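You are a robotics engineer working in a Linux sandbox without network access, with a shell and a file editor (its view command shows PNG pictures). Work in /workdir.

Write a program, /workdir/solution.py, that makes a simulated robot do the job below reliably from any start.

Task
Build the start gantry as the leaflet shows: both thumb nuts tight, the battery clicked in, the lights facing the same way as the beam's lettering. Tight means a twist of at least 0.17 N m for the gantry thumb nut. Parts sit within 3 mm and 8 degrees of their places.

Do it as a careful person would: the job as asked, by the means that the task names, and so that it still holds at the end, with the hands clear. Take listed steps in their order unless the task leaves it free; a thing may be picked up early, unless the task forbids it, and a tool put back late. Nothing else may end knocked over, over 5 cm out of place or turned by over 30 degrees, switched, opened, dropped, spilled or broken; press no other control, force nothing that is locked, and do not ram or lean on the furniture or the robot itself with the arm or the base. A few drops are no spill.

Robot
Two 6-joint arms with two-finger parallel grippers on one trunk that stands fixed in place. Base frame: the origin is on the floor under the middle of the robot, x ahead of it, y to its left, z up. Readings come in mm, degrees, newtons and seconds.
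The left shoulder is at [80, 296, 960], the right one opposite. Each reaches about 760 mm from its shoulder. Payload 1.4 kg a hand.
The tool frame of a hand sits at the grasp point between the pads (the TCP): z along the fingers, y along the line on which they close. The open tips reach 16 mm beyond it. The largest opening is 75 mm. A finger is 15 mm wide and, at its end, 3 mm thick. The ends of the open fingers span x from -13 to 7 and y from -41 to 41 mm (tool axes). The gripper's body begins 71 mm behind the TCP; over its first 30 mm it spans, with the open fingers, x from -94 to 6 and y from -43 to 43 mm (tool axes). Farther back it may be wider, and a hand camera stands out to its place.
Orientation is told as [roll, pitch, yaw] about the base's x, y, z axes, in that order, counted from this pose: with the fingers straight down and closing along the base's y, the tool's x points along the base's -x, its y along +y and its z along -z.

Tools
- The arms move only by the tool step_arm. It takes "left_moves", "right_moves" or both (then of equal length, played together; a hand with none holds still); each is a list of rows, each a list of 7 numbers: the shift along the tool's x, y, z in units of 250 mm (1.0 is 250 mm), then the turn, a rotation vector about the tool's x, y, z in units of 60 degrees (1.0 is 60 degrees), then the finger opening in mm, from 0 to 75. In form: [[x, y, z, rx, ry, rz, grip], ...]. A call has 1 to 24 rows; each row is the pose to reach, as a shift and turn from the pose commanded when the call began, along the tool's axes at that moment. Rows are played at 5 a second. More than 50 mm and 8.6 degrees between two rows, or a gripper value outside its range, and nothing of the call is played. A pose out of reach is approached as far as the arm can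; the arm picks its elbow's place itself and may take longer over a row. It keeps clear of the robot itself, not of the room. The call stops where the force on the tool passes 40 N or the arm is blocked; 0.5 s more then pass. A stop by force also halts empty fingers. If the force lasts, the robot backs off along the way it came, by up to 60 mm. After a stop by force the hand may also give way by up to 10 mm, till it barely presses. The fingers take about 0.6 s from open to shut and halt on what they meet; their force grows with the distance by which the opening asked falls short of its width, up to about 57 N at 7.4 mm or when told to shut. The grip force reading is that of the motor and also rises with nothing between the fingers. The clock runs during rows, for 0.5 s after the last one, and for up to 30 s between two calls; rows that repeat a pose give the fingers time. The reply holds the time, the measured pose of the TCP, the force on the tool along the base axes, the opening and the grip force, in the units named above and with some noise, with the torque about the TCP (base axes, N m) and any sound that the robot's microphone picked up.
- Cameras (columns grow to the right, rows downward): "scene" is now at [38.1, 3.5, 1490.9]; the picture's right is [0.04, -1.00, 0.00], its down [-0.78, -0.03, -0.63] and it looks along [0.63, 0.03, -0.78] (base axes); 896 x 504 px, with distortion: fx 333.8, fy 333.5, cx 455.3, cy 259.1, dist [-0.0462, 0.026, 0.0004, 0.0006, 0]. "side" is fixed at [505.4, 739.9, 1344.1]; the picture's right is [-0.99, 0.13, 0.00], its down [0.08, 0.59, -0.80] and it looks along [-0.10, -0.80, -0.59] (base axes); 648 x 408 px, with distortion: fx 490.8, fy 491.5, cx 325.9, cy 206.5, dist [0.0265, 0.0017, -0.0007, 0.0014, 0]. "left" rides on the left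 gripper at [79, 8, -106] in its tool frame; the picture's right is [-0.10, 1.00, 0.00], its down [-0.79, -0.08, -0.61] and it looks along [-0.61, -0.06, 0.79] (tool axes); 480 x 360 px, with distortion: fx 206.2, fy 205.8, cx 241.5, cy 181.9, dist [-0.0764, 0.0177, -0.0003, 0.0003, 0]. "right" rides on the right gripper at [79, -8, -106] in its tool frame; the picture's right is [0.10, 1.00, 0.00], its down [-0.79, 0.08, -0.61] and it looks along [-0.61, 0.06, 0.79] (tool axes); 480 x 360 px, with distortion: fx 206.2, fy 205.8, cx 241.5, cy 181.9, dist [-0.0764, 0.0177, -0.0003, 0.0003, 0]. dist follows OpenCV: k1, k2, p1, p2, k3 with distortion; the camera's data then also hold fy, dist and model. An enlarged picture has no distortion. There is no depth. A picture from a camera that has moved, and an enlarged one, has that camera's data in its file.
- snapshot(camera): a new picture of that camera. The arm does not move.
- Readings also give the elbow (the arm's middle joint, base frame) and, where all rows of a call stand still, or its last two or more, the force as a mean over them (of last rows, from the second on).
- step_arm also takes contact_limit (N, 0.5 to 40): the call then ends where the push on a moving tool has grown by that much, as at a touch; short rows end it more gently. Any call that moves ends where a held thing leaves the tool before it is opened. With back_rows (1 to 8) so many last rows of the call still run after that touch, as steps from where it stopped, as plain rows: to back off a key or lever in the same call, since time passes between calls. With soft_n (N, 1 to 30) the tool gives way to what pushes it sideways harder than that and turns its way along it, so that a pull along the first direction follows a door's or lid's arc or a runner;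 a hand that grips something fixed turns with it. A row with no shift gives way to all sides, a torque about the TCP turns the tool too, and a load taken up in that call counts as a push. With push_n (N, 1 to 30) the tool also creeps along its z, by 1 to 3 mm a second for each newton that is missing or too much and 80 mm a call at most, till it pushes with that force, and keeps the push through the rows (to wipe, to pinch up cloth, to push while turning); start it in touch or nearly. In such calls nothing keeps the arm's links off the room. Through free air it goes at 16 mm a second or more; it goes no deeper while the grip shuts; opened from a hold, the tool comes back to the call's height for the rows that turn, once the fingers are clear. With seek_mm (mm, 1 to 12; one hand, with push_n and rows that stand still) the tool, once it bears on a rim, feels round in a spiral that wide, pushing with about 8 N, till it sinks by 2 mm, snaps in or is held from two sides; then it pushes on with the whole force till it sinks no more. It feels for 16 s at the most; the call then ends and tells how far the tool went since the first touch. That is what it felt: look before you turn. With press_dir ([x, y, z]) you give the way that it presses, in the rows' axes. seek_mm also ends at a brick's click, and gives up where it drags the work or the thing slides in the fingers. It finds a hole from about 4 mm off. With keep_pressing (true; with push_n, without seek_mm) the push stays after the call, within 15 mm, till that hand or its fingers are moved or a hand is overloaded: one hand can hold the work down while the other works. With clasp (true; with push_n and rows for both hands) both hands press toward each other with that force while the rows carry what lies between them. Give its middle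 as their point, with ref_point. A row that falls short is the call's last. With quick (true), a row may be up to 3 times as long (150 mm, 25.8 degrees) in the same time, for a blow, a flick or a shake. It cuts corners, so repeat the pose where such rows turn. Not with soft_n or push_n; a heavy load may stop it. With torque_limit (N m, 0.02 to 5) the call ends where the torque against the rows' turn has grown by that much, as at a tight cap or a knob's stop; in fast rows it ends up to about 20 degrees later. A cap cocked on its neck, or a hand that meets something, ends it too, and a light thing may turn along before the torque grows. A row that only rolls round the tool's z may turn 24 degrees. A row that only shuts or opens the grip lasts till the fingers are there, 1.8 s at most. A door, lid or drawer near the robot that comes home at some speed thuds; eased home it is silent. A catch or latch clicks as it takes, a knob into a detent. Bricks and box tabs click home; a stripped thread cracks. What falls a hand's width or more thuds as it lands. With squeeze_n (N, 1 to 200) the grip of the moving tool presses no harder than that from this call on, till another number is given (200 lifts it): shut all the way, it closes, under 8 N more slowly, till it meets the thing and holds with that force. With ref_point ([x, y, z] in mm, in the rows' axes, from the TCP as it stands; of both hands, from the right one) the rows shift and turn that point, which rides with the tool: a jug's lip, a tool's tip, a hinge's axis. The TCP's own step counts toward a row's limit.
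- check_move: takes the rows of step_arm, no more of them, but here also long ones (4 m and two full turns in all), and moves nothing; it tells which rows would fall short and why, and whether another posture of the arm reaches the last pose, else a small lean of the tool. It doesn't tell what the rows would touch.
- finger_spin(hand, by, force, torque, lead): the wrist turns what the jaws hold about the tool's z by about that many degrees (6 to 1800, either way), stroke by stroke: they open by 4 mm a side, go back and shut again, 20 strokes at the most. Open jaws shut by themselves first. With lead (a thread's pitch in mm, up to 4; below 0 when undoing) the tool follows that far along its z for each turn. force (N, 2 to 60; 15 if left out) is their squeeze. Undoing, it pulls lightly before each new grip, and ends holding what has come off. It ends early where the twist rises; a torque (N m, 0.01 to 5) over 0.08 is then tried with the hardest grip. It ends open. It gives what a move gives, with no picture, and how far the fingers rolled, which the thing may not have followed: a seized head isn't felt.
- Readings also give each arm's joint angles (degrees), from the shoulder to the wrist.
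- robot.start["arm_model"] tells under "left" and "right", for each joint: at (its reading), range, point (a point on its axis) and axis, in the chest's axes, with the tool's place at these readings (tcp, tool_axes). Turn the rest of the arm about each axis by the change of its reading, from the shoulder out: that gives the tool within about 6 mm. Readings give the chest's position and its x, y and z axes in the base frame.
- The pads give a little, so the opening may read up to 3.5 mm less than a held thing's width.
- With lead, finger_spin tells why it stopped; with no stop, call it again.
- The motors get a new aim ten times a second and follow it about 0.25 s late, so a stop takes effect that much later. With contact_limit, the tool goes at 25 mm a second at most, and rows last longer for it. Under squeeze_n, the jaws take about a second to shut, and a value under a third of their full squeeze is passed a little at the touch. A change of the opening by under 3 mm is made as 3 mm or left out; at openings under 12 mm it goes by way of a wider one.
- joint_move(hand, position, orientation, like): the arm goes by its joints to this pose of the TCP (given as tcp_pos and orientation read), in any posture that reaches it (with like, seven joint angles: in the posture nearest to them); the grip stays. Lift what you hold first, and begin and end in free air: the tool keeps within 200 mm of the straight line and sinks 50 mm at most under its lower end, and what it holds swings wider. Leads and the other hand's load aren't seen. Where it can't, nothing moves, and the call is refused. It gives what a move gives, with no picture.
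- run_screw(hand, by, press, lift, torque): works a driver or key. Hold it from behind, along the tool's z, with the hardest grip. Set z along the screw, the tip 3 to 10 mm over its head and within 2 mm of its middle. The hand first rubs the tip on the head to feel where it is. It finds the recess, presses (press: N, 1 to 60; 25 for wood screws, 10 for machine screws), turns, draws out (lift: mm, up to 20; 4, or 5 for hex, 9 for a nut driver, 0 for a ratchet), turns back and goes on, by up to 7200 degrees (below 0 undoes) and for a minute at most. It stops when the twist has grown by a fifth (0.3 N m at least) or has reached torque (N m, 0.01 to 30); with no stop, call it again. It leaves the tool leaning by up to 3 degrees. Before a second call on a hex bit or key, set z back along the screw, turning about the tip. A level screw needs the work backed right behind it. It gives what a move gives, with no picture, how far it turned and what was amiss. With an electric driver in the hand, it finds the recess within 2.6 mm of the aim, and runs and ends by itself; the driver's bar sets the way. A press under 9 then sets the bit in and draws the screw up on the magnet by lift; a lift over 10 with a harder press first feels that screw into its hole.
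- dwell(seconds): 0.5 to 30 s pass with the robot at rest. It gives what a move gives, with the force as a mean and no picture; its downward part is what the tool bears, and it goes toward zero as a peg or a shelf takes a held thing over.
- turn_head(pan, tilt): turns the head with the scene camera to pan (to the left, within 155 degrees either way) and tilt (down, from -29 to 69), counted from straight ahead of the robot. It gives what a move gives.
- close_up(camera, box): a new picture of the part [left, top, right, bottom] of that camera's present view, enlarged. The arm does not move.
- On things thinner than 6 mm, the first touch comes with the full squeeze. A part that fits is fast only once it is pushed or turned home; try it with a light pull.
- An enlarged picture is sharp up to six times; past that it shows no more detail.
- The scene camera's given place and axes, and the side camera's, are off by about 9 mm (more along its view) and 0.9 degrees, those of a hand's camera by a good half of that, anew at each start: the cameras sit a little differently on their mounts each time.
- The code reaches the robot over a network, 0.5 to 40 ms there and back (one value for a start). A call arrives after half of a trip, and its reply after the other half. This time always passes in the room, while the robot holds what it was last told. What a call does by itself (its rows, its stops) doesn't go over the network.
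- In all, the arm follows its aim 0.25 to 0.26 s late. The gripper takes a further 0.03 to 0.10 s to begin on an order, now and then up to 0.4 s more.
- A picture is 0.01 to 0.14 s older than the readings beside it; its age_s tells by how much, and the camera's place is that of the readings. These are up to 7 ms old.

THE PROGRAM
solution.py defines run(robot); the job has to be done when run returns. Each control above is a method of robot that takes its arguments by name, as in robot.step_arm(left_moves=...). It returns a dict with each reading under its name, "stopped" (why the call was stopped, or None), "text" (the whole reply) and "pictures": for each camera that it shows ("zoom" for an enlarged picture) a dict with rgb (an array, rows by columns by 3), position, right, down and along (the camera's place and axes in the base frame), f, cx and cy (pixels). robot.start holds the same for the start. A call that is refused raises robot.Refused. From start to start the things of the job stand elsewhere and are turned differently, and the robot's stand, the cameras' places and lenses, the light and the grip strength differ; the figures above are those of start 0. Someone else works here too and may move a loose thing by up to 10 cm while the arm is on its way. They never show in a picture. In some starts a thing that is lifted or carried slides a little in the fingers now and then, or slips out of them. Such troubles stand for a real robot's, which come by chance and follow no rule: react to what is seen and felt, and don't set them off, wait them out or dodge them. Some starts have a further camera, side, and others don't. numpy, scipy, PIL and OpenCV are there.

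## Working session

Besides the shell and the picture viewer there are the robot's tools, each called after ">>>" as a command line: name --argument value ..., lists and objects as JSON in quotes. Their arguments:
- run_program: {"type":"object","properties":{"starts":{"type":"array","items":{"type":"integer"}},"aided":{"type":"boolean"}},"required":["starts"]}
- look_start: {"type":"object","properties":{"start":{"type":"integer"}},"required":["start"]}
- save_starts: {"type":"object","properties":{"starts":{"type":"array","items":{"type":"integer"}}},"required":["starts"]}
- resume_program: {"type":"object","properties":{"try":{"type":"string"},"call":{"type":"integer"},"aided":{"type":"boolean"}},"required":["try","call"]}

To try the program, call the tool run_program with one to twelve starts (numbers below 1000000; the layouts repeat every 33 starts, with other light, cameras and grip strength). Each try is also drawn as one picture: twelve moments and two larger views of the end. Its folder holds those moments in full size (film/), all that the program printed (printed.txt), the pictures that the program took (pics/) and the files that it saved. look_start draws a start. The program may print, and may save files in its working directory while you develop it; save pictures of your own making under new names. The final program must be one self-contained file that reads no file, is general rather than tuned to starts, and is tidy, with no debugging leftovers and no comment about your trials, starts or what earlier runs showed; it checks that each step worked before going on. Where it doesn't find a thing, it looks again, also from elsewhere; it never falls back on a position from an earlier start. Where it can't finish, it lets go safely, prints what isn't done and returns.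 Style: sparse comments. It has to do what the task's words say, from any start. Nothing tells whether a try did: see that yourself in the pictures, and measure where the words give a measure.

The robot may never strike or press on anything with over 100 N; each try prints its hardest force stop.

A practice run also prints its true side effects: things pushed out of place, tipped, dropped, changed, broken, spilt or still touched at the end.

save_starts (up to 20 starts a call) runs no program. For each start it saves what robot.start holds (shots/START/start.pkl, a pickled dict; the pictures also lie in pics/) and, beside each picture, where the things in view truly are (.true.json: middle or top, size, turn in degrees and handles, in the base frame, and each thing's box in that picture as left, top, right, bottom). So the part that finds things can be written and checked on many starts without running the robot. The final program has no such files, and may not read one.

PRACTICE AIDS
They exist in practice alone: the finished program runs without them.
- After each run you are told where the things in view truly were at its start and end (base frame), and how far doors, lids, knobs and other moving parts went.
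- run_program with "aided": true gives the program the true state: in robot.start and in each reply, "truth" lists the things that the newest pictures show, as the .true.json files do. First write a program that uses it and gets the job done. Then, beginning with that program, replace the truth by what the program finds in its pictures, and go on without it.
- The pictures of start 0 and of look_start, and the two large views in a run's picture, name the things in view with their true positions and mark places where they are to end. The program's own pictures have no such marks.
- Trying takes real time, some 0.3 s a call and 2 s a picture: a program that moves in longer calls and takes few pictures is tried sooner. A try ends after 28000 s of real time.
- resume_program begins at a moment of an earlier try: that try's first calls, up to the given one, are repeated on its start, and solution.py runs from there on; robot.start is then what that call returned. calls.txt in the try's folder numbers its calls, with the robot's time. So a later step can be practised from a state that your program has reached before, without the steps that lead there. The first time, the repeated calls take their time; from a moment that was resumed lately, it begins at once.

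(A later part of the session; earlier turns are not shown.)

View /workdir/runs/044_start292/film.png

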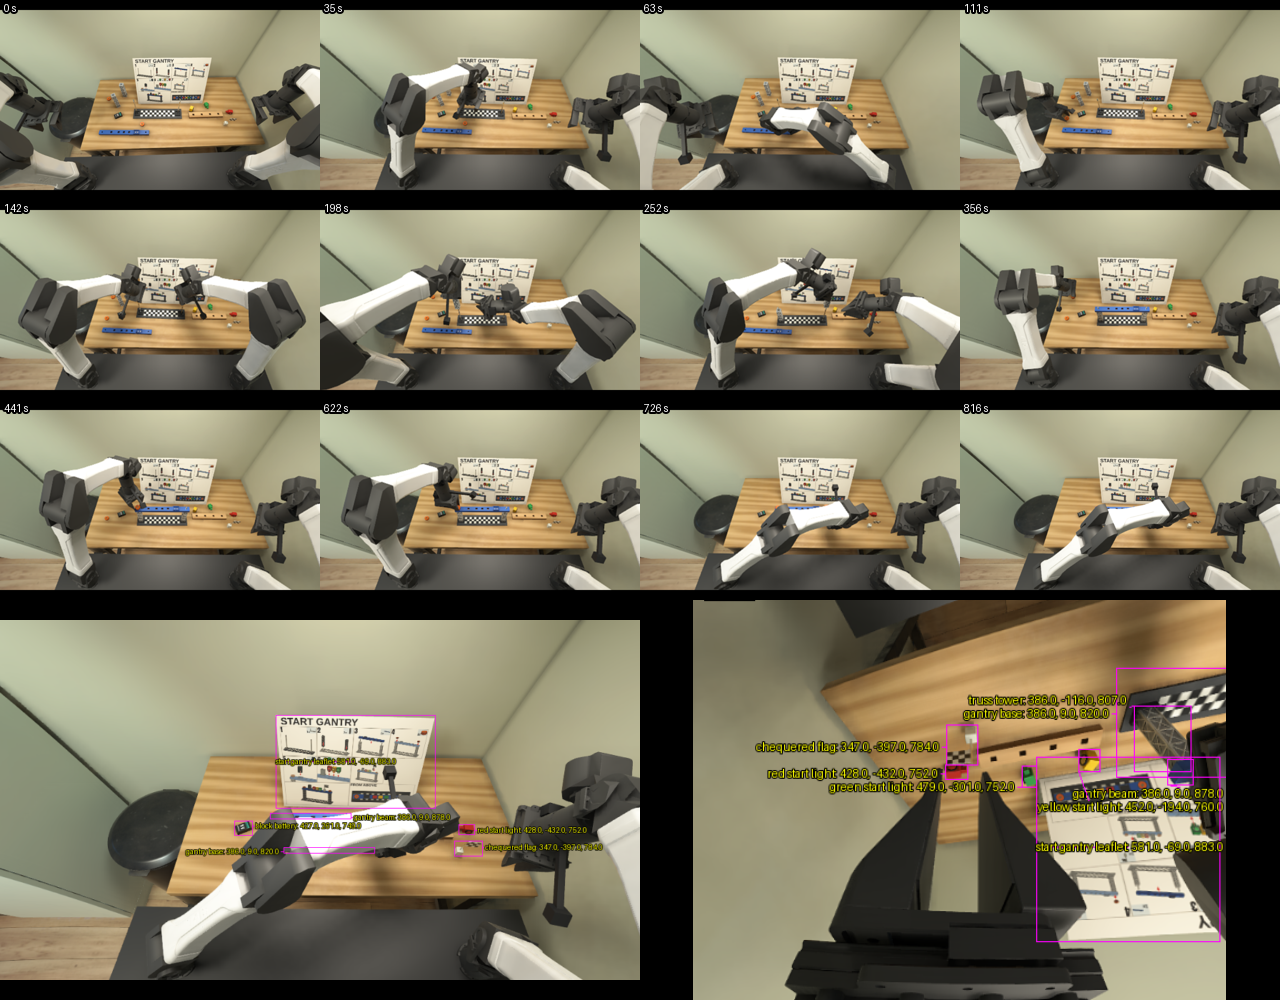

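```bash
cd /workdir; cat src/h_job.py
```

```text
# ---------------------------------------------------------------- handling

PARKED = {hand: np.array([22 * side, -25, 30, 70, 0, 0]) * RAD for hand, side in SIDE.items()}
GAZE = np.array([-math.sin(25 * RAD), 0, math.cos(25 * RAD)])
SCENERY = ('leaflet', 'rack')
HOVERS = ((85, 10), (40, 45), (60, 0))
FIRM = 200


def sliding(shift, angle):
    """The covariance of a thing's slide between the fingers."""
    return variance((shift, 0.03, shift), (0.05, angle, 0.05))


class Hands:
    """Finds, picks up, carries and puts down the things."""

    def __init__(self, robot):
        self.robot, self.belief, self.things = robot, Belief(), all_things()
        self.arms = {hand: Arm(robot, self.belief, hand) for hand in SIDE}
        self.eyes = Eyes(robot, self.belief, self.arms, self.things)
        self.grasps = {name: Grasps(thing) for name, thing in self.things.items() if thing.pinches}
        self.balls = {name: shape_balls(thing.shape, tf()) for name, thing in self.things.items()}
        self.pad_give, self.shoved, self.misses = 2.2, collections.Counter(), collections.Counter()

    def pose(self, name):
        return self.belief.pose(name)

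    def held(self, hand):
        return next((name for name in self.eyes.known if self.belief.parent[name] == hand), None)

    def holder(self, name):
        return next((hand for hand in SIDE if self.held(hand) == name), None)

    def lose(self, name):
        self.belief.hand_over(name, None)
        self.eyes.known.remove(name)
        self.eyes.doubted.discard(name)

    def loose(self):
        return [name for name in self.eyes.known if name in self.grasps and self.belief.parent[name] is None]

    def layout(self, *without):
        return [(name, self.pose(name)) for name in self.eyes.known
                if name not in without and self.belief.parent[name] not in SIDE]

    def world(self, hand, *without):
        return World(self.eyes, hand, self.layout(*without))

    def worlds(self, layout):
        return {hand: World(self.eyes, hand, layout, PARKED[OTHER[hand]]) for hand in SIDE}

    def elbow_room(self, name, poses, layout, edges=True):
        """How far a thing would keep from the others and from the table's edges, at each of these poses."""
        balls = self.balls[name]
        P = balls[:, :3] @ poses[:, :3, :3].swapaxes(1, 2) + poses[:, None, :3, 3]
        x, y, _ = np.moveaxis(apply(inv(self.pose('table')), P), -1, 0)
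        spare = np.min([-x - 20, x + TABLE_DEPTH, y - 20, TABLE_WIDTH - y - 20], axis=0) + (0 if edges else 1e3)
        for other, T in layout:
            for B, half in self.things[other].shape.blocks:
                spare = np.minimum(spare, block_distance(P, T @ B, half))
        return (spare - balls[:, 3]).min(1)

    def near(self, layout, distance):
        """The loose things within a distance of those in a layout, the nearest first."""
        spare = {name: self.elbow_room(name, self.pose(name)[None], layout, False)[0] for name in self.loose()}
        return sorted((name for name in spare if spare[name] < distance), key=spare.get)

    def rests(self, name, layout, any_tilt=False):
        """Free poses in which to put a thing down, tilt by tilt, with what each costs."""
        thing = self.things[name]
        grid = lifted(list(itertools.product(range(240, 561, 20), range(-440, 441, 20))), 0)
        remote = np.hypot(grid[:, 0] - 380, np.maximum(abs(grid[:, 1]) - 60, 0) / 2)
        for (R, period), tippy in zip(thing.rests, thing.tippy):
            poses, costs = [], []
            for yaw in range(0, period, 30) if any_tilt or tippy < LAST_RESORT else ():
                options = np.tile(resting(thing.shape, rz(yaw * RAD) @ R, (0, 0)), (len(grid), 1, 1))
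                options[:, :3, 3] += grid
                if not yaw or np.ptp((thing.shape.corners @ R.T)[:, :2], axis=0).max() > 42:
                    spare = self.elbow_room(name, options, layout)
                merit = np.where(spare > 20, np.minimum(spare, 80) - 0.4 * remote, -np.inf)
                for _ in range(12):
                    if merit.max() > -np.inf:
                        k = merit.argmax()
                        poses.append(options[k])
                        costs.append(tippy + 10 / spare[k])
                        merit[np.linalg.norm(grid - grid[k], axis=1) < 75] = -np.inf
            if poses:
                yield np.array(poses), costs

    def travel(self, hand, q, width=None):
        arm, name = self.arms[hand], self.held(hand)
        load = shape_balls(self.things[name].shape, self.belief.local[name]) if name else np.zeros((0, 4))
        path = self.world(hand).route(arm.q, q, max(arm.width, width or 0), load)
        if width:
            arm.grip = float(width)
        arm.follow(path, 36 if name else 45)
        arm.regain()

    def park(self, hand):
        if abs(self.arms[hand].q - PARKED[hand]).max() > 8 * RAD:
            self.travel(hand, PARKED[hand])

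    def look(self, hand, name, more=0.0):
        camera = hand + ' camera'
        view = self.eyes.picture(camera, self.eyes.corners(name), 6 + 3 * self.eyes.spread(camera, name))
        return self.eyes.measure([view], name, more)

    def viewpoints(self, hand, point, distance, margin, steep=(0.6, 1), subject=None):
        """Postures from which the hand's camera sees a point, the easiest first; `steep` bounds the sine of its dip."""
        arm, world = self.arms[hand], self.world(hand)
        poses = np.array([tf(point, rz(way * RAD) @ ry(lean * RAD) @ rz(roll * RAD) @ OVER)
                          for way in range(0, 360, 20) for lean in (10, 30, 50, 70) for roll in range(0, 360, 30)])
        poses = poses @ tf(-MOUNT - distance * GAZE)
        q = arm.solve(poses)
        cameras = (poses @ tf(MOUNT))[:, :3, 3]
        dip = (cameras[:, 2] - point[2]) / distance
        good = (room(q) > 6) & (dip > steep[0]) & (dip <= steep[1])
        good[good] = world.clearance(q[good], arm.width, enough=margin + 1) > margin if good.any() else []
        for name, T in self.layout(subject):
            good[good] = ~self.things[name].shape.hides(apply(inv(T), cameras[good]), apply(inv(T), point + (0, 0, 25)))
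        return sorted(q[good], key=lambda q: abs(q - arm.q) @ JOINT_ARMS + 2000 / room(q))

    def missing(self):
        return [name for name in self.things if name not in self.eyes.known]

    def review(self, view):
        """Searches a picture for the things that have left their places, and for all that are missing."""
        moved = [name for name in self.loose() + ['base'] * (view.camera == SCENE)
                 if name in self.eyes.known and self.eyes.gone(view, name)]
        self.note(f'{moved} seem gone in {view.camera}') if moved else 0  #D
        for name in moved + self.missing():
            if view.camera == SCENE or name in self.grasps:
                self.eyes.find(view, name)

    def survey(self):
        """Looks over the table; things in doubt are searched for afresh, with the empty hands out of the way."""
        doubted = [name for name in self.loose() if name in self.eyes.doubted]
        for hand in SIDE:
            if doubted and not self.held(hand):
                self.park(hand)
        for name in doubted:
            self.lose(name)
        self.review(self.eyes.overview())

    def search(self, wanted):
        """Looks for missing things: with the head's camera, and then with the hands' from place to place."""
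        for hand in SIDE:
            self.park(hand)
        self.survey()
        places = [np.array([x, y, TABLE]) for y in (130, 380, -130, -380) for x in (540, 330)]
        while places and set(wanted) & set(self.missing()):
            last = [self.pose(name)[:3, 3] for name in wanted if name in self.missing() and name in self.belief.local]
            point = places.pop(int(cdist(places, last).min(1).argmin()) if last else 0)
            hand = 'left' if point[1] > 0 else 'right'
            self.park(OTHER[hand])
            for q in self.viewpoints(hand, point, 320, 45)[:1]:
                self.travel(hand, q, 60)
                self.look(hand, 'base')
                self.review(self.eyes.picture(hand + ' camera'))

    def calibrate(self, hand):
        """Learns where the hand's camera sits and how the joints misread, from three views of the base that agree."""
        arm, taken, agreeing, before = self.arms[hand], [], 0, self.belief.copy()
        self.park(OTHER[hand])
        for along in (40, 0, 80) * 3:
            point = self.pose('base')[:3, 3] + (0, along * SIDE[hand], 10)
            options = self.viewpoints(hand, point, 290, 25 if agreeing else 45, (0.7, 1))[:40]
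            if not options:
                continue
            self.travel(hand, max(options, key=lambda q: min([abs(q - t)[2:].sum() for t in taken], default=0)), 60)
            taken.append(arm.q)
            self.eyes.check_fingers(hand)
            if self.look(hand, 'base', 0.06):
                agreeing += 1
            if agreeing and self.eyes.surprise > SURPRISING * len(taken) / 2:
                self.note('calibration starts afresh')  #D
                self.belief.restore(before)
                agreeing = 0
            if agreeing == 3:
                return
        if not agreeing:
            raise Trouble(f'the {hand} camera did not make out the base')

    def recognise(self, hand, name):
        """Makes sure of how a loose thing lies, from close by. Returns whether it lies about as believed."""
        thing, camera, before = self.things[name], hand + ' camera', self.pose(name)
        span = 6 + 2.5 * self.eyes.spread(camera, name)
        view = self.eyes.picture(camera, self.eyes.corners(name), span + 10)
        seen = self.eyes.identify(view, name, apply(before, thing.spine.mean(0)), span, before)
        seen = seen._replace(pose=seen.pose @ nearest_twin(thing, seen.pose, before))
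        good = (seen.backed > self.eyes.least(name) + 0.08 and seen.coloured > 0.1
                and not self.eyes.taken(name, seen.pose))
        if good and np.linalg.norm(gap(seen.pose, before)[3:]) > 25 * RAD:
            if self.eyes.shows_enough(view, name, seen.pose):
                self.eyes.lay(camera, name, seen)
                return False
            good = False
        found = self.eyes.measure([view], name, start=seen.pose if good else None)
        if found is False and not self.eyes.find(self.eyes.picture(camera), name):
            self.eyes.doubted.add(name)
            self.eyes.phantoms.append((name, apply(before, thing.spine.mean(0))))
        return found is not False

    def approach(self, hand, name, G, width):
        """Brings the fingers round a thing, looking at it on the way; open ones open wider where there is room."""
        arm, world, tool = self.arms[hand], self.world(hand), self.pose(name) @ G
        way_in = arm.solve(np.array([backed_off(tool, back) for back in (0, 20, 40)]))
        if width > OPENING and world.clearance(way_in, width + 10).min() > 4:
            width += 10
        hovers = arm.solve(np.array([raised(backed_off(tool, back), up) for back, up in HOVERS]))
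        hover = next((q for q in hovers if room(q) > 2 and world.clearance(q[None], width)[0] > 8), way_in[-1])
        self.travel(hand, hover, width)
        if name in self.loose() and not self.recognise(hand, name):
            raise Changed(f'the {name} does not lie as expected')
        self.review(self.eyes.picture(hand + ' camera'))
        if name not in self.loose():
            self.look(hand, 'base')
        for back in (24, 0):
            tool = self.pose(name) @ G
            if np.isinf(self.world(hand, name).cost(tool[None], width, 10, slack=1)[0]):
                raise Changed(f'the {name} is not free to be taken so')
            arm.line(*([backed_off(tool, 40), backed_off(tool, back)] if back else [raised(tool, 1.5)]))
            if self.look(hand, name) is False:
                self.belief.loosen(name, variance((4, 4, 0), (0, 0, 5)))
                if name in self.loose():
                    self.eyes.doubted.add(name)
                elif name != 'base':
                    self.lose(name)
                raise Trouble(f'the {name} is no longer there')
            if back:
                arm.settle(backed_off(self.pose(name) @ G, back), across=2.5, up=3, tilt=3, yaw=3, tries=2)
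        arm.settle(self.pose(name) @ G, across=1.2, up=1.0, tilt=2.5, yaw=3, tries=4)

    def shut(self, hand, name, width, squeeze=FIRM):
        """Shuts the fingers on a thing; too narrow a grip has caught only an edge, unless the pads are softer."""
        arm = self.arms[hand]
        arm.fingers(0, squeeze_n=squeeze)
        if abs(arm.width - width) > 1.5 or arm.reply[hand + '_finger_force'] < min(0.7 * squeeze, 30):
            arm.fingers(0)
        self.note(f'width {arm.width} of {width} force {arm.reply[hand + "_finger_force"]}') if squeeze == FIRM else 0  #D
        if not -2.5 < width - arm.width < self.pad_give:
            self.pad_give = min(self.pad_give + 0.5 * (0 < width - arm.width < 4), 4)
            arm.fingers(width + OPENING)
            self.belief.loosen(name, variance((4, 4, 0), (0, 0, 5)))
            self.eyes.doubted.add(name)
            raise Trouble(f'the fingers did not shut on the {name}')

    def pick(self, name, move):
        hand, grasps, belief = move.hand, self.grasps[name], self.belief
        G, width = grasps.poses[move.grasp], grasps.widths[move.grasp]
        belief.relabel(name, move.twin)
        self.park(OTHER[hand])
        try:
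            self.approach(hand, name, G, width + OPENING)
            self.shut(hand, name, width)
        except Trouble as trouble:
            self.misses[name] += 1
            grasps.shun(G, (0.2 if isinstance(trouble, Changed) else 1.5) * self.misses[name] ** 2)
            raise
        self.misses[name] = 0
        self.eyes.doubted.discard(name)
        belief.hand_over(name, hand)
        belief.loosen(name, variance((0.7, 3, 0.7), (3, 1.5, 4)), G[:3, 3])
        square = np.cross(belief.local[name][:3, :3] @ G[:3, 1], EY)
        centre = apply(belief.local[name], G[:3, 3])
        squared = tf(centre * (1, 0, 1), turn(square)) @ tf(-centre) @ belief.local[name]
        M = lever(centre - squared[:3, 3])
        belief.observe(hand, name, squared, M.T @ np.linalg.inv(variance((1e3, 0.3, 1e3), (0.6, 1e3, 0.6))) @ M)

    def sees_held(self, hand, name):
        """Measures the thing in the fingers, where it may have slid. Returns whether it was made out."""
        about, before, tries = inv(self.belief.local[name])[:3, 3], self.belief.copy(), []
        if self.arms[hand].width < 8:
            raise Trouble(f'the {name} has slipped out')
        for shift, angle, handicap in ((0.5, 1, 0), (5, 12, 0.04)):
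            self.belief.restore(before)
            self.belief.loosen(name, sliding(shift, angle), about)
            found = self.look(hand, name, handicap - 0.06)
            if found is None or (found and self.eyes.merit > 0.07):
                return True
            tries += [(self.eyes.merit - handicap, self.belief.copy())] * found
        if tries:
            self.belief.restore(max(tries, key=lambda found: found[0])[1])
        return bool(tries)

    def check_hold(self, hand, name):
        if not self.sees_held(hand, name):
            raise Trouble(f'the {name} has slipped in the fingers')

    def withdraw(self, hand):
        """Backs the open hand out along its fingers, or upward where that is freer."""
        arm, world = self.arms[hand], self.world(hand)
        options = []
        for back, up in ((40, 0), (30, 20), (25, 0), (0, 35), (0, 20), (12, 0)):
            q = arm.solve(np.array([raised(backed_off(arm.pose, back * k), up * k) for k in (0.3, 0.6, 1)]))
            if room(q).min() > -1:
                options.append((min(world.clearance(q, arm.width).min(), 3) - 0.1 * len(options), back, up))
        if options:
            _, back, up = max(options)
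            arm.line(raised(backed_off(arm.pose, back), up), speed=12)

    def release(self, hand, name, parent):
        arm, width = self.arms[hand], self.arms[hand].width
        arm.fingers(width + 5)
        self.belief.hand_over(name, parent)
        arm.fingers(width + OPENING)
        self.withdraw(hand)

    def fitness(self, hand, name, poses, slack=2.5, **needs):
        """What it costs to bring the held thing to each of these poses, and to let go of it there."""
        world = World(self.eyes, hand, self.layout(), PARKED[OTHER[hand]])
        return world.cost(poses @ inv(self.belief.local[name]), self.arms[hand].width + OPENING, slack=slack, **needs)

    def resting_place(self, name, hand, planned):
        """The planned pose for the held thing or else the best free one, and how much room the hand lacks there."""
        twins = self.things[name].twins
        for any_tilt in (False, True):
            free = [np.concatenate(column) for column in zip(*self.rests(name, self.layout(), any_tilt))]
            options = [(planned[None], [0])] if planned is not None else []
            for slack, (poses, extra) in itertools.product((2.5, 6, 12), options + [free] * bool(free)):
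                poses = (poses[:, None] @ twins).reshape(-1, 4, 4)
                costs = self.fitness(hand, name, raised(poses, 1), slack) + np.repeat(extra, len(twins))
                if np.isfinite(costs.min()):
                    return poses[costs.argmin()], slack
        raise Trouble(f'no place was found to put the {name} down')

    def put_down(self, name, hand, planned=None):
        arm, thing = self.arms[hand], self.things[name]
        T, slack = self.resting_place(name, hand, planned)

        def tool(over):
            return raised(T, over) @ inv(self.belief.local[name])

        def height():
            return self.eyes.corners(name)[:, 2].min() - TABLE

        self.travel(hand, arm.path([tool(28)])[0])
        sure = self.sees_held(hand, name)
        self.look(hand, 'base')
        self.review(self.eyes.picture(hand + ' camera'))
        if (self.elbow_room(name, T[None], self.layout(), False)[0] < 5
                or np.isinf(self.fitness(hand, name, raised(T, 2)[None], slack + 1)[0])):
            raise Changed(f'the place for the {name} is no longer free')
        if sure:
            arm.line(tool(7), speed=8)
            arm.settle(tool(6), across=5, up=2.5, tilt=1.5, yaw=6, tries=3)
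        point = apply(self.belief.local[name], thing.shape.centre)
        for _ in range(3 if sure else 6):
            if arm.sink(np.clip(height() + 4, 8, 12), point) < 3 or height() < -2:
                break
        arm.relax()
        self.note(f'put down at height {height():.1f} off {gap(self.pose(name), T) / SC}')  #D
        self.release(hand, name, None)
        self.eyes.lay_as_is(name)
        self.recognise(hand, name)

    def shoves(self, name):
        """Where the fingertips start, how they move, how hard they bear down, how the thing will then lie, and a cost.

        A low thing is hooked from behind or dragged by its top; a tall one, or a nut on its edge, is tipped over."""
        T, thing = self.pose(name), self.things[name]
        spot, top = apply(T, thing.spine.mean(0)), self.eyes.corners(name)[:, 2].max()
        ways = [sign * T[:3, axis] for axis in ((1,) if name == 'flag' else (0, 1)) for sign in (1, -1)]
        if name.startswith('nut') and abs(T[2, 2]) < 0.5:
            ways = [-unit(T[:3, 2] * (1, 1, 0))]
        for way in ways if top >= TABLE + 32 or len(ways) == 1 else ():
            spot[2] = top - 12 - 48 * (name == 'flag') + 6 * (top < TABLE + 44)
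            R = turn(np.cross(EZ, way) * 90 * RAD) @ T[:3, :3]
            yield spot - 28 * way, 46 * way, 0, resting(thing.shape, R, spot + (top - TABLE + 25) / 2 * way), 0
        if top < TABLE + 32:
            B, half = max(thing.shape.blocks, key=lambda block: block[1].prod())
            spot[2] = apply(T @ B, half * CUBE)[:, 2].max() + 4
            for far, way in itertools.product((45, 85), lifted(ring(1, 12), 0)):
                behind = next(t for t in itertools.count() if block_distance(spot - t * way, T @ B, half) > 9)
                yield spot - behind * way, (far + 8) * way, 3, tf(far * way) @ T, 0
                yield spot, far * way, 4, tf(far * way) @ T, 6

    def shove(self, name, keep_off, helps=lambda end: True):
        """Shifts a thing with the shut fingertips, if possible to a pose that helps. Returns whether it could."""
        if self.shoved[name] >= 6:
            return False
        T, layout, grasps, options = self.pose(name), self.layout(name), self.grasps[name], []
        round_it, without = self.worlds(layout + [(name, T)]), self.worlds(layout)
        turns = np.array([tf(R=rz(way * RAD) @ ry(lean * RAD) @ rz(roll * RAD) @ OVER) for way in range(0, 360, 15)
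                          for lean in (10, 30, 45, 55, 62) for roll in range(0, 360, 20)])
        tips = turns[:, :3, :3] @ np.array([(x, y, 16) for x in (6.5, -4.65) for y in (-2.7, 2.7)]).T
        turns[:, :3, 3] = np.c_[-tips[:, :2].mean(2), -tips[:, 2].min(1)]
        for start, shift, force, end, risk in self.shoves(name):
            spare = self.elbow_room(name, np.array([nudged(T, gap(end, T) * k) for k in (0.4, 0.7, 1)]), layout)
            if spare.min() < 8 or self.elbow_room(name, end[None], keep_off)[0] < 15:
                continue
            twins = end @ self.things[name].twins
            then = min((grasps.table(world, twins) + grasps.costs).min() for world in without.values())
            then = min(then, 8) + risk + 40 / spare[-1] + np.linalg.norm(end[:2, 3] - (400, 0)) / 200
            for hand in SIDE:
                tools = tf(start) @ turns
                cost = sum(without[hand].cost(tf(shift * k) @ tools, 1, rough=True) for k in (0, 1))
                tools = tools[np.argsort(cost)[:min(np.isfinite(cost).sum(), 150)]]
                if len(tools):
                    low = raised(tools, -1.5 * force)
                    cost = sum(without[hand].cost(tf(shift * k) @ low, 1) for k in (0.4, 1))
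                    cost += round_it[hand].cost(tools, 1)
                    options.append((cost.min() / 2 + then, hand, tools[cost.argmin()], shift, force, end))
        options = sorted((option for option in options if np.isfinite(option[0])), key=lambda option: option[0])
        if not options:
            return False
        cost, hand, tool, shift, force, _ = next((option for option in options[:8] if helps(option[-1])), options[0])
        self.note(f'== shove {name} {hand} {cost:.1f} tilt {math.acos(-tool[2, 2]) / RAD:.0f} by {shift} {force}')  #D
        arm = self.arms[hand]
        self.park(OTHER[hand])
        self.approach(hand, name, inv(T) @ tool, 1)
        self.shoved[name] += 1
        self.lose(name)
        if force:
            arm.sink(12, 16 * EZ)
        arm.send(*arm.commands(arm.path([tf(shift * k / 10) @ arm.pose for k in range(1, 11)]), -force))
        arm.line(raised(arm.pose, 30))
        self.withdraw(hand)
        self.search([name])
        return True

    def recover(self):
        """Gets both hands clear after a mishap; what is still held stays in the hand."""
        for hand, arm in self.arms.items():
            name = self.held(hand)
            arm.relax()
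            if name and arm.width < 8:
                self.lose(name)
            if not self.held(hand):
                if arm.grip == 0:
                    arm.fingers(arm.width + OPENING)
                if self.world(hand).clearance(arm.q[None], arm.width)[0] < 10:
                    self.withdraw(hand)
        if 'base' in self.eyes.known:
            self.belief.loosen('base', variance((3, 3, 0), (0, 0, 1)))
            self.survey()

    def note(self, text):  #D
        print(f'{self.robot.t:5.0f} {text}')  #D
```

```bash
cd /workdir; sed -n '/    def feel/,$p' src/i_build.py
```

```text
    def feel(self, name, S, entered):
        """Mends the one thing that the hand's camera judges badly, a part's distance, by what the part has met."""
        seat, off = self.seats[name], self.offset(name, S)
        if len(seat.tips) == 1 and name != 'battery' and (entered or abs(off[2] - seat.entry) < 5):
            sight = np.r_[2 * unit(self.belief.local[name][:3, 3] - MOUNT) * (1, 0, 1), 0, 0, 0]
            self.belief.loosen(name, np.outer(sight, sight))
            felt = tf(S[:3, 3] + (seat.entry - 0.4) * EZ, turn(off[3:]) @ S[:3, :3])
            self.belief.observe(seat.parent, name, felt,
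                                np.linalg.inv(variance((0.5, 0.5, 1e3) if entered else (1e3, 1e3, 0.5), 1e3)))
            self.note(f'felt {self.offset(name, S) / SC}')  #D

    def run_home(self, hand, name, S, cameras):
        """Takes a part that has entered all the way down. Returns whether it got there."""
        arm, tip = self.arms[hand], self.belief.local[name][:3, 3]
        for level in (90, 14, 0):
            if level < self.offset(name, S)[2] - 8:
                arm.line(self.tool(name, S, level), speed=8)
                self.jostle()
                self.watch(cameras, name, S)
                self.note(f'lowered {self.offset(name, S) / SC}')  #D
        for again in range(3):
            if again:
                arm.wiggle(tip, 1.5, 6)
            arm.press(8, tip)
            self.jostle()
            self.watch(cameras, name, S)
            self.note(f'pressed {self.offset(name, S) / SC}')  #D
            if self.within(name, S, 1.8 + 0.5 * again):
                return True
        return False

    def click_in(self, hand, name, S, cameras):
        """Presses a part that stands in its socket harder and harder. Returns whether it clicked home."""
        arm, tip = self.arms[hand], self.belief.local[name][:3, 3]
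        self.park(OTHER[hand])
        with contextlib.suppress(Stopped):
            for force in range(9, 37, 3):
                if arm.clicked:
                    break
                arm.press(force, tip)
                self.note(f'pressed {force} {self.offset(name, S) / SC} {arm.reply[hand + "_contact_force"]}')  #D
        arm.relax()
        self.jostle()
        if arm.clicked:
            print(f'The {name} clicked in.')
            self.fast.add(name)
        return arm.clicked or (self.watch(cameras, name, S) and self.within(name, S, 1.5))

    def latch(self, hand, name, S, cameras):
        """Clicks in a part that has just entered; one that has sunk home without meeting its catch is upside down."""
        arm = self.arms[hand]
        if self.within(name, S, 2.5) and not arm.clicked:
            arm.line(raised(arm.pose, 25), speed=8)
            self.belief.relabel(name, END_OVER_END)
            raise Trouble(f'the {name} is upside down')
        return self.click_in(hand, name, S, cameras)

    def lead_in(self, hand, name, S, cameras):
        """Tries till a part is home, a little more aside each time; draws it out again if it will not go."""
        arm, finish = self.arms[hand], self.latch if name == 'battery' else self.run_home
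        arm.clicked = False
        try:
            for attempt in range(5):
                self.line_up(hand, name, S, cameras, rz(2.4 * attempt) @ EX * 0.3 * attempt * (attempt > 1))
                if self.enter(hand, name, S, cameras, 0.35 * attempt) and finish(hand, name, S, cameras):
                    return
                arm.relax()
                arm.regain()
            raise Trouble(f'the {name} did not go in')
        except Trouble:
            arm.line(raised(arm.pose, max(self.seats[name].entry + 12 - self.offset(name, S)[2], 5)), speed=8)
            raise

    def insert(self, name, hand, S):
        arm, seat = self.arms[hand], self.seats[name]
        self.park(OTHER[hand])
        self.travel(hand, arm.path([self.tool(name, S, seat.entry + 20)])[0])
        self.check_hold(hand, name)
        self.look(hand, seat.parent)
        cameras = self.post_witness(hand, name, S)
        self.placed[name] = S
        self.lead_in(hand, name, S, cameras)
        arm.relax()
        self.jostle()
        self.release(hand, name, seat.parent)
        if not self.sits(name, cameras):
            raise Trouble(f'the {name} does not sit in its place')

    def onlookers(self, name, cameras):
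        """Cameras that may show a part: these, the head's, and then the hands' from one place after another."""
        yield cameras
        yield [SCENE]
        for hand in sorted(SIDE, key=lambda hand: -SIDE[hand] * self.pose(name)[1, 3]):
            self.park(OTHER[hand])
            for q in self.viewpoints(hand, self.eyes.corners(name).mean(0), 220, 25, (0.3, 0.9), name)[:9:4]:
                self.travel(hand, q)
                yield [hand + ' camera']

    def sits(self, name, cameras=()):
        """Looks whether a part sits where it was last placed; one that was made fast need not be made out."""
        seat, S, sightings = self.seats[name], self.placed[name], 0
        self.belief.put(name, seat.parent, S, variance((1, 1, 2), (2, 2, 3)))
        self.eyes.known += [name] * (name not in self.eyes.known)
        for cameras in self.onlookers(name, cameras):
            seen, wrong = self.watch(cameras, name, S), self.eyes.misturned(name)
            if wrong is not None:
                self.placed[name] = S @ wrong
                raise Changed(f'the {name} faces another way')
            if seen:
                self.note(f'seated {cameras} {self.offset(name, S) / SC} {self.eyes.votes[name]}')  #D
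                if self.within(name, S, 2.5) and np.linalg.norm(self.offset(name, S)[3:5]) < 6 * RAD:
                    self.belief.put(name, seat.parent, S, seat.play)
                    return True
                sightings += 1
                if sightings == 3:
                    break
        if sightings:
            self.fast.discard(name)
            del self.placed[name]
        elif name not in self.fast:
            self.lose(name)
        return name in self.fast

    # ------------------------------------------------------------ making parts fast

    def stroke(self, hand, name):
        """The joint angles of the longest clockwise stroke round a nut, and the grasp that begins it."""
        N = tf(self.pose(name)[:3, 3])
        angles = np.arange(360, -361, -7.8) * RAD
        tools = np.array([N @ tf(R=rz(a)) @ NUT_GRASP for a in angles])
        path = self.arms[hand].solve(tools)
        good = room(path) > 0.5
        if good.any():
            good[good] = self.worlds(self.layout(name))[hand].clearance(path[good], NUT_WIDTH + OPENING) > -2
        runs = [list(run) for ok, run in itertools.groupby(range(len(path)), lambda k: good[k]) if ok]
        run = max(runs, key=len, default=[])
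        return tools[run], path[run]

    def tighten(self, hand, name):
        """Twists a nut harder and harder in a firm grip. Returns whether it stood the torque."""
        arm, turned, torques = self.arms[hand], 0.0, [0.0]
        self.shut(hand, name, NUT_WIDTH)
        for k in range(40):
            turned += arm.twist(min(0.42 + 0.015 * k, 0.8), 3)
            torques.append(arm.reply[hand + '_moment'][2])
            if min(torques[-2:]) > NUT_TORQUE or turned > (50 if max(torques) > 0.15 else 12):
                break
        self.note(f'twists {np.array(torques)} turned {turned:.1f}')  #D
        arm.relax()
        if min(torques[-2:]) > NUT_TORQUE:
            print(f'The {name} stood a twist of {min(torques[-2:]):.2f} N m.')
            return True
        return False

    def screw(self, name):
        """Runs a nut down stroke by stroke, in a light grip that would slip at the seat, and then tightens it."""
        hand = max(SIDE, key=lambda hand: len(self.stroke(hand, name)[0]))
        arm, cameras = self.arms[hand], [hand + ' camera']
        S = tf(np.r_[self.placed[name][:2, 3], NUT_SEAT])
        tools, path = self.stroke(hand, name)
        self.note(f'== screw {name} {hand} stroke {7.8 * len(path)}')  #D
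        if len(path) < 6:
            raise Trouble(f'no hand can turn the {name}')
        self.park(OTHER[hand])
        self.approach(hand, name, inv(self.pose(name)) @ tools[2], NUT_WIDTH + OPENING)
        stalled = False
        for _ in range(4000 // len(path) // 7):
            tools, path = self.stroke(hand, name)
            arm.settle(tools[0], across=1.5, up=1.2, tilt=3, yaw=25, tries=2)
            if stalled and self.tighten(hand, name):
                break
            self.shut(hand, name, NUT_WIDTH, 14)
            commands, way = arm.commands(self.stroke(hand, name)[1][1 + 4 * stalled:], -3)
            try:
                arm.send(commands[:-1], way, torque_limit=0.1)
                stalled = np.linalg.norm(gap(arm.pose, tools[-1])[:2]) > 5
            except Stopped:
                stalled = True
            self.note(f'stroke off {gap(arm.pose, tools[-1]) / SC} lag {(ik(hand, arm.aim) - arm.read)[5] / RAD:.1f} m {arm.reply[hand + "_moment"][2]}')  #D
            arm.fingers(NUT_WIDTH + OPENING)
            self.jostle()
            self.belief.loosen(name, variance((0.1, 0.1, 0.7), (0.2, 0.2, 0)))
            self.wind_back(hand, name)
            self.watch(cameras, name, S)
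            self.placed[name] = raised(S, self.offset(name, S)[2])
            stalled |= self.offset(name, S)[2] < -1
            self.note(f'   nut {self.offset(name, S)[:3]} base {self.pose("base")[:2, 3]} {heading(self.pose("base")) / RAD:.1f}')  #D
        else:
            raise Trouble(f'the {name} did not come tight')
        arm.fingers(NUT_WIDTH + OPENING)
        self.jostle()
        self.withdraw(hand)
        self.placed[name] = S
        self.fast.add(name)
        if not self.sits(name, cameras):
            raise Trouble(f'the {name} is fast, but not down on the beam')

    def wind_back(self, hand, name):
        arm, path = self.arms[hand], self.stroke(hand, name)[1]
        arm.follow(path[max(np.linalg.norm(path - arm.q, axis=1).argmin() - 1, 0)::-1], 48)

    # ------------------------------------------------------------ the whole job

    def step(self, name):
        """Does what is left to do with a part."""
        self.done.discard(name)
        self.free_hands(name)
        if name in self.placed and (name not in self.eyes.known or self.belief.parent[name] == self.seats[name].parent):
            self.sits(name)
        if not self.at_home(name):
            self.mount(name)
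        if name.startswith('nut'):
            self.screw(name)
        self.done.add(name)

    def stand_down(self):
        self.free_hands()
        for hand in SIDE:
            self.park(hand)

    def build(self):
        self.persist(self.get_ready)
        self.persist(self.make_room)
        for name in self.seats:
            self.persist(self.step, name)
        self.persist(self.stand_down)
        for name in [name for name, seat in self.seats.items() if seat.parent == 'beam']:
            self.persist(self.step, name)


def run(robot):
    builder = Builder(robot)
    for phase in (builder.build, lambda: builder.persist(builder.stand_down)):
        try:
            phase()
        except Trouble as trouble:
            print(f'Could not go on: {trouble}.')
    left = [name for name in builder.seats if name not in builder.done]
    print(f'Not done: {", ".join(left)}.' if left else 'The gantry is built.')
```

```bash
cd /workdir; cat src/e_arm.py | sed -n '12,231p'
```

```text
CHOICES = np.array(list(itertools.product((0, 1), repeat=6))[1:32], bool)  # the first joint is too jerky to pulse


class Trouble(Exception):
    """A step went wrong."""


class Changed(Trouble):
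    """Things are not as they were planned for."""


class Stopped(Trouble):
    """The robot ended a move early."""


def play(orders, **options):
    """Plays commanded joint angles, one a row, on one arm or on both; each comes with the way in which it ends."""
    poses = {arm: [arm.aim] for arm in orders}
    for row in zip(*(fk(arm.hand, np.array(commands)) for arm, (commands, _) in orders.items())):
        gaps = [gap(T, poses[arm][-1]) for arm, T in zip(orders, row)]
        n = max(math.ceil(max(np.linalg.norm(d[:3]) / 48, np.linalg.norm(d[3:]) / (8.3 * RAD), 1)) for d in gaps)
        for arm, d in zip(orders, gaps):
            poses[arm] += [nudged(poses[arm][-1], d * (k + 1) / n) for k in range(n)]
    count = len(poses[arm])
    for first in range(1, count, 24):
        for arm in orders:
            steps = inv(arm.aim) @ np.array(poses[arm][first:first + 24])
            options[arm.hand + '_moves'] = np.array([[*(T[:3, 3] / 250), *(rotvec(T) / (60 * RAD)), arm.grip]
                                                     for T in steps]).tolist()
        try:
            reply = arm.robot.step_arm(**options)
        except arm.robot.Refused as refusal:
            raise Trouble(f'a move was refused: {refusal}') from None
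        stopped = reply['stopped'] or ('out of reach' in reply['text'] and 'a move fell short')
        for arm, (_, way) in orders.items():
            arm.aim = poses[arm][first:first + 24][-1]
            arm.take(reply, way if first + 24 >= count and not stopped else None)
        if stopped:
            for arm in orders:
                arm.aim = read_pose(reply, arm.hand)
                arm.regain()
            raise Stopped(stopped)


class Arm:
    """Moves one arm in its true joint angles, allowing for friction."""

    def __init__(self, robot, belief, hand):
        self.robot, self.belief, self.hand = robot, belief, hand
        self.aim = read_pose(robot.start, hand)
        self.grip = min(75.0, robot.start[hand + '_width'])
        self.trail, self.pulse, self.clicked = TRAIL.copy(), PULSE.copy(), False
        self.take(robot.start)

    def take(self, reply, last_way=None):
        self.reply, self.width = reply, reply[self.hand + '_width']
        self.clicked |= any(sound in str(reply.get('heard')) for sound in ('snap', 'click'))
        self.belief.moved(self.hand, read_joints(reply, self.hand), last_way)

    @property
    def q(self):
        return self.belief.joints(self.hand)

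    @property
    def read(self):
        return self.belief.read[self.hand]

    @property
    def pose(self):
        return self.belief.pose(self.hand)

    def solve(self, T):
        return ik(self.hand, inv(self.belief.local['robot']) @ T)

    def send(self, commands, last_way=None, **options):
        play({self: (commands, last_way)}, **options)

    def regain(self):
        """Sets the commanded pose to the measured one: rows are relative, so their sum drifts from it."""
        position, orientation, like = (list(self.reply[self.hand + key])
                                       for key in ('_tcp_pos', '_orientation', '_joint angles'))
        try:
            reply = self.robot.joint_move(hand=self.hand, position=position, orientation=orientation, like=like)
        except self.robot.Refused:
            return
        self.aim = read_pose(self.reply, self.hand)
        self.take(reply)

    def fingers(self, width, **options):
        rows = 2 + round(abs(width - self.width) / 30)
        self.grip = float(width)
        self.send([self.read] * rows, **options)

    def commands(self, path, force=0.0):
        """Commands that lead the joints through these angles, and then let the push go; also the last way taken.

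        On the way the tool bears up, or below 0 down, with that force."""
        commands, here, way = [], self.q, np.zeros(6)
        for q in path:
            way = np.where(way * (q - here) > 0, way + q - here, q - here)
            sense = np.clip(way / (0.25 * RAD), -1, 1)
            wanted = q - self.belief.misreading(self.hand, q, sense)
            if force:
                wanted += jacobian(self.hand, q)[2] * force / 1000 / STIFFNESS
            commands.append(wanted + sense * self.trail[(sense > 0).astype(int), JOINTS])
            here = q
        return commands + commands[-1:] * 2 + [wanted], way

    def follow(self, corners, speed=45.0, **options):
        """Goes through these joint angles at about `speed` mm a row."""
        path = [self.q]
        for q in corners:
            d = gap(fk(self.hand, q), fk(self.hand, path[-1]))
            far = max(np.linalg.norm(d[:3]), 6 * np.linalg.norm(d[3:]) / RAD, 5 * abs(q - path[-1]).max() / RAD, 1)
            path += list(np.linspace(path[-1], q, math.ceil(far / speed) + 1)[1:])
        commands, way = self.commands(path[1:])
        self.send(commands, way, **options)
        late = np.clip((commands[-1] - self.read) * np.sign(way), -0.5 * RAD, 0.5 * RAD)
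        self.trail[(way > 0).astype(int), JOINTS] += 0.15 * late * (abs(way) > 3 * RAD)
        self.trail = np.clip(self.trail, 0.4 * TRAIL, 1.8 * TRAIL)

    def path(self, poses):
        path = self.solve(np.array(poses))
        if room(path).min() < -3:
            raise Trouble(f"a pose is out of the {self.hand} arm's reach")
        return path

    def line(self, *poses, speed=15.0, **options):
        """Takes the tool straight from pose to pose."""
        steps = [self.pose]
        for T in poses:
            start, d = steps[-1], gap(T, steps[-1])
            n = math.ceil(max(np.linalg.norm(d[:3]), 3 * np.linalg.norm(d[3:]) / RAD, 1) / speed)
            steps += [nudged(start, d * (k + 1) / n) for k in range(n)]
        self.follow(self.path(steps[1:]), **options)

    def settle(self, T, point=(0, 0, 0), across=0.8, up=1.2, tilt=1.5, yaw=1.5, tries=6, way=EZ):
        """Edges up to a pose by short pulses, which move the joints by less than they would slip.

        The tolerances hold at a point of the tool, and `up` along that way. Returns whether it was there already."""
        scale = np.diag(1 / np.array([across, across, up, tilt * RAD, tilt * RAD, yaw * RAD]))
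        scale[:2, 2] = -way[:2] / way[2] / across
        for k in range(tries):
            miss = scale @ np.r_[apply(T, point) - apply(self.pose, point), gap(T, self.pose)[3:]]
            if abs(miss).max() < 1:
                return k == 0
            J = scale @ jacobian(self.hand, self.q, apply(self.pose, point))
            effect, plans = np.linalg.norm(J, axis=0), []
            for used in CHOICES:
                step = np.zeros(6)
                A = J[:, used]
                step[used] = np.linalg.solve(A.T @ A + np.diag((0.2 * effect[used]) ** 2), A.T @ miss)
                noise = effect * (PULSE_NOISE + 0.2 * abs(step)) * used
                plans.append((((J @ step - miss) ** 2).sum() + (noise ** 2).sum(), step))
            step = min(plans, key=lambda plan: plan[0])[1]
            if abs(step).max() > 1.2 * RAD:
                self.line(T)
            else:
                self.tap(step)
        return False

    def tap(self, step):
        start, forward = self.read, (step > 0).astype(int)
        while True:
            push = np.sign(step) * (self.pulse[forward, JOINTS] + abs(step) / PULSE_GAIN)
            d = gap(fk(self.hand, start + push), self.aim)
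            if abs(step).max() < 0.05 * RAD or (np.linalg.norm(d[:3]) < 46 and np.linalg.norm(d[3:]) < 8 * RAD):
                break
            step = step * 0.85
        self.send([start + push, start + step])
        short = np.clip((abs(step) - (self.read - start) * np.sign(step)) / PULSE_GAIN, -0.6 * RAD, 0.6 * RAD)
        self.pulse[forward, JOINTS] += 0.45 * short * (step != 0)
        self.pulse = np.clip(self.pulse, 0.5 * PULSE, 2 * PULSE)

    def arc(self, point):
        """The way along which the shoulder alone moves a point of the tool, for each millimetre of height."""
        way = jacobian(self.hand, self.q, apply(self.pose, point))[:3, 1]
        return way / way[2]

    def sink(self, depth, point=(0, 0, 0)):
        """Lowers a point of the tool softly, by the shoulder alone. Returns how far it sank."""
        before = apply(self.pose, point)
        step = np.zeros(6)
        step[1] = -depth / jacobian(self.hand, self.q, before)[2, 1]
        lead = np.sign(step) * self.trail[int(depth > 0)]
        self.send([self.read + lead + step * k for k in (0.3, 0.65, 1, 1)])
        return before[2] - apply(self.pose, point)[2]

    def strain(self, force, point=(0, 0, 0), torque=(0, 0, 0)):
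        """How far the commands must lead the joints for a point of the tool to push so, in N and N m."""
        J = jacobian(self.hand, self.q, apply(self.pose, point))
        return J.T @ np.r_[np.asarray(force) / 1000, torque] / STIFFNESS

    def press(self, force, point=(0, 0, 0)):
        start, lead = self.read, self.strain(-force * EZ, point)
        self.send([start + lead * k for k in (0.3, 0.6, 1, 1)])

    def twist(self, torque, force):
        """Turns the tool clockwise with that torque beyond the wrist's friction. Returns the degrees that it gave."""
        start, before = self.read, self.pose
        angle = torque / STIFFNESS[5] + self.trail[1, 5]
        lead = self.solve(nudged(before, np.r_[0, 0, 0, 0, 0, -angle])) - self.q + self.strain(-force * EZ)
        self.send([start + lead] * 3)
        return -gap(self.pose, before)[5] / RAD

    def relax(self):
        self.send([self.read] * 2)

    def wiggle(self, point, radius, force):
        """Rubs a point of the tool round a widening circle, with a light push down."""
        J = jacobian(self.hand, self.q, apply(self.pose, point))[:2, 3:5]
        start, push = self.read, self.strain(-force * EZ, point)
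        push[1] = max(push[1], self.pulse[1, 1] + 0.3 * RAD)
        rows = []
        for a in np.linspace(0, 6 * math.pi, 19):
            step = np.zeros(6)
            reach = self.trail[1, 3:5] + radius * (0.4 + 0.1 * a / math.pi) / np.maximum(np.linalg.norm(J, axis=0), 120)
            step[3:] = np.r_[reach * (math.cos(a), math.sin(a)), 2 * RAD * math.sin(1.5 * a)]
            rows.append(start + push + step)
        self.send(rows + [start + push] * 2)
```

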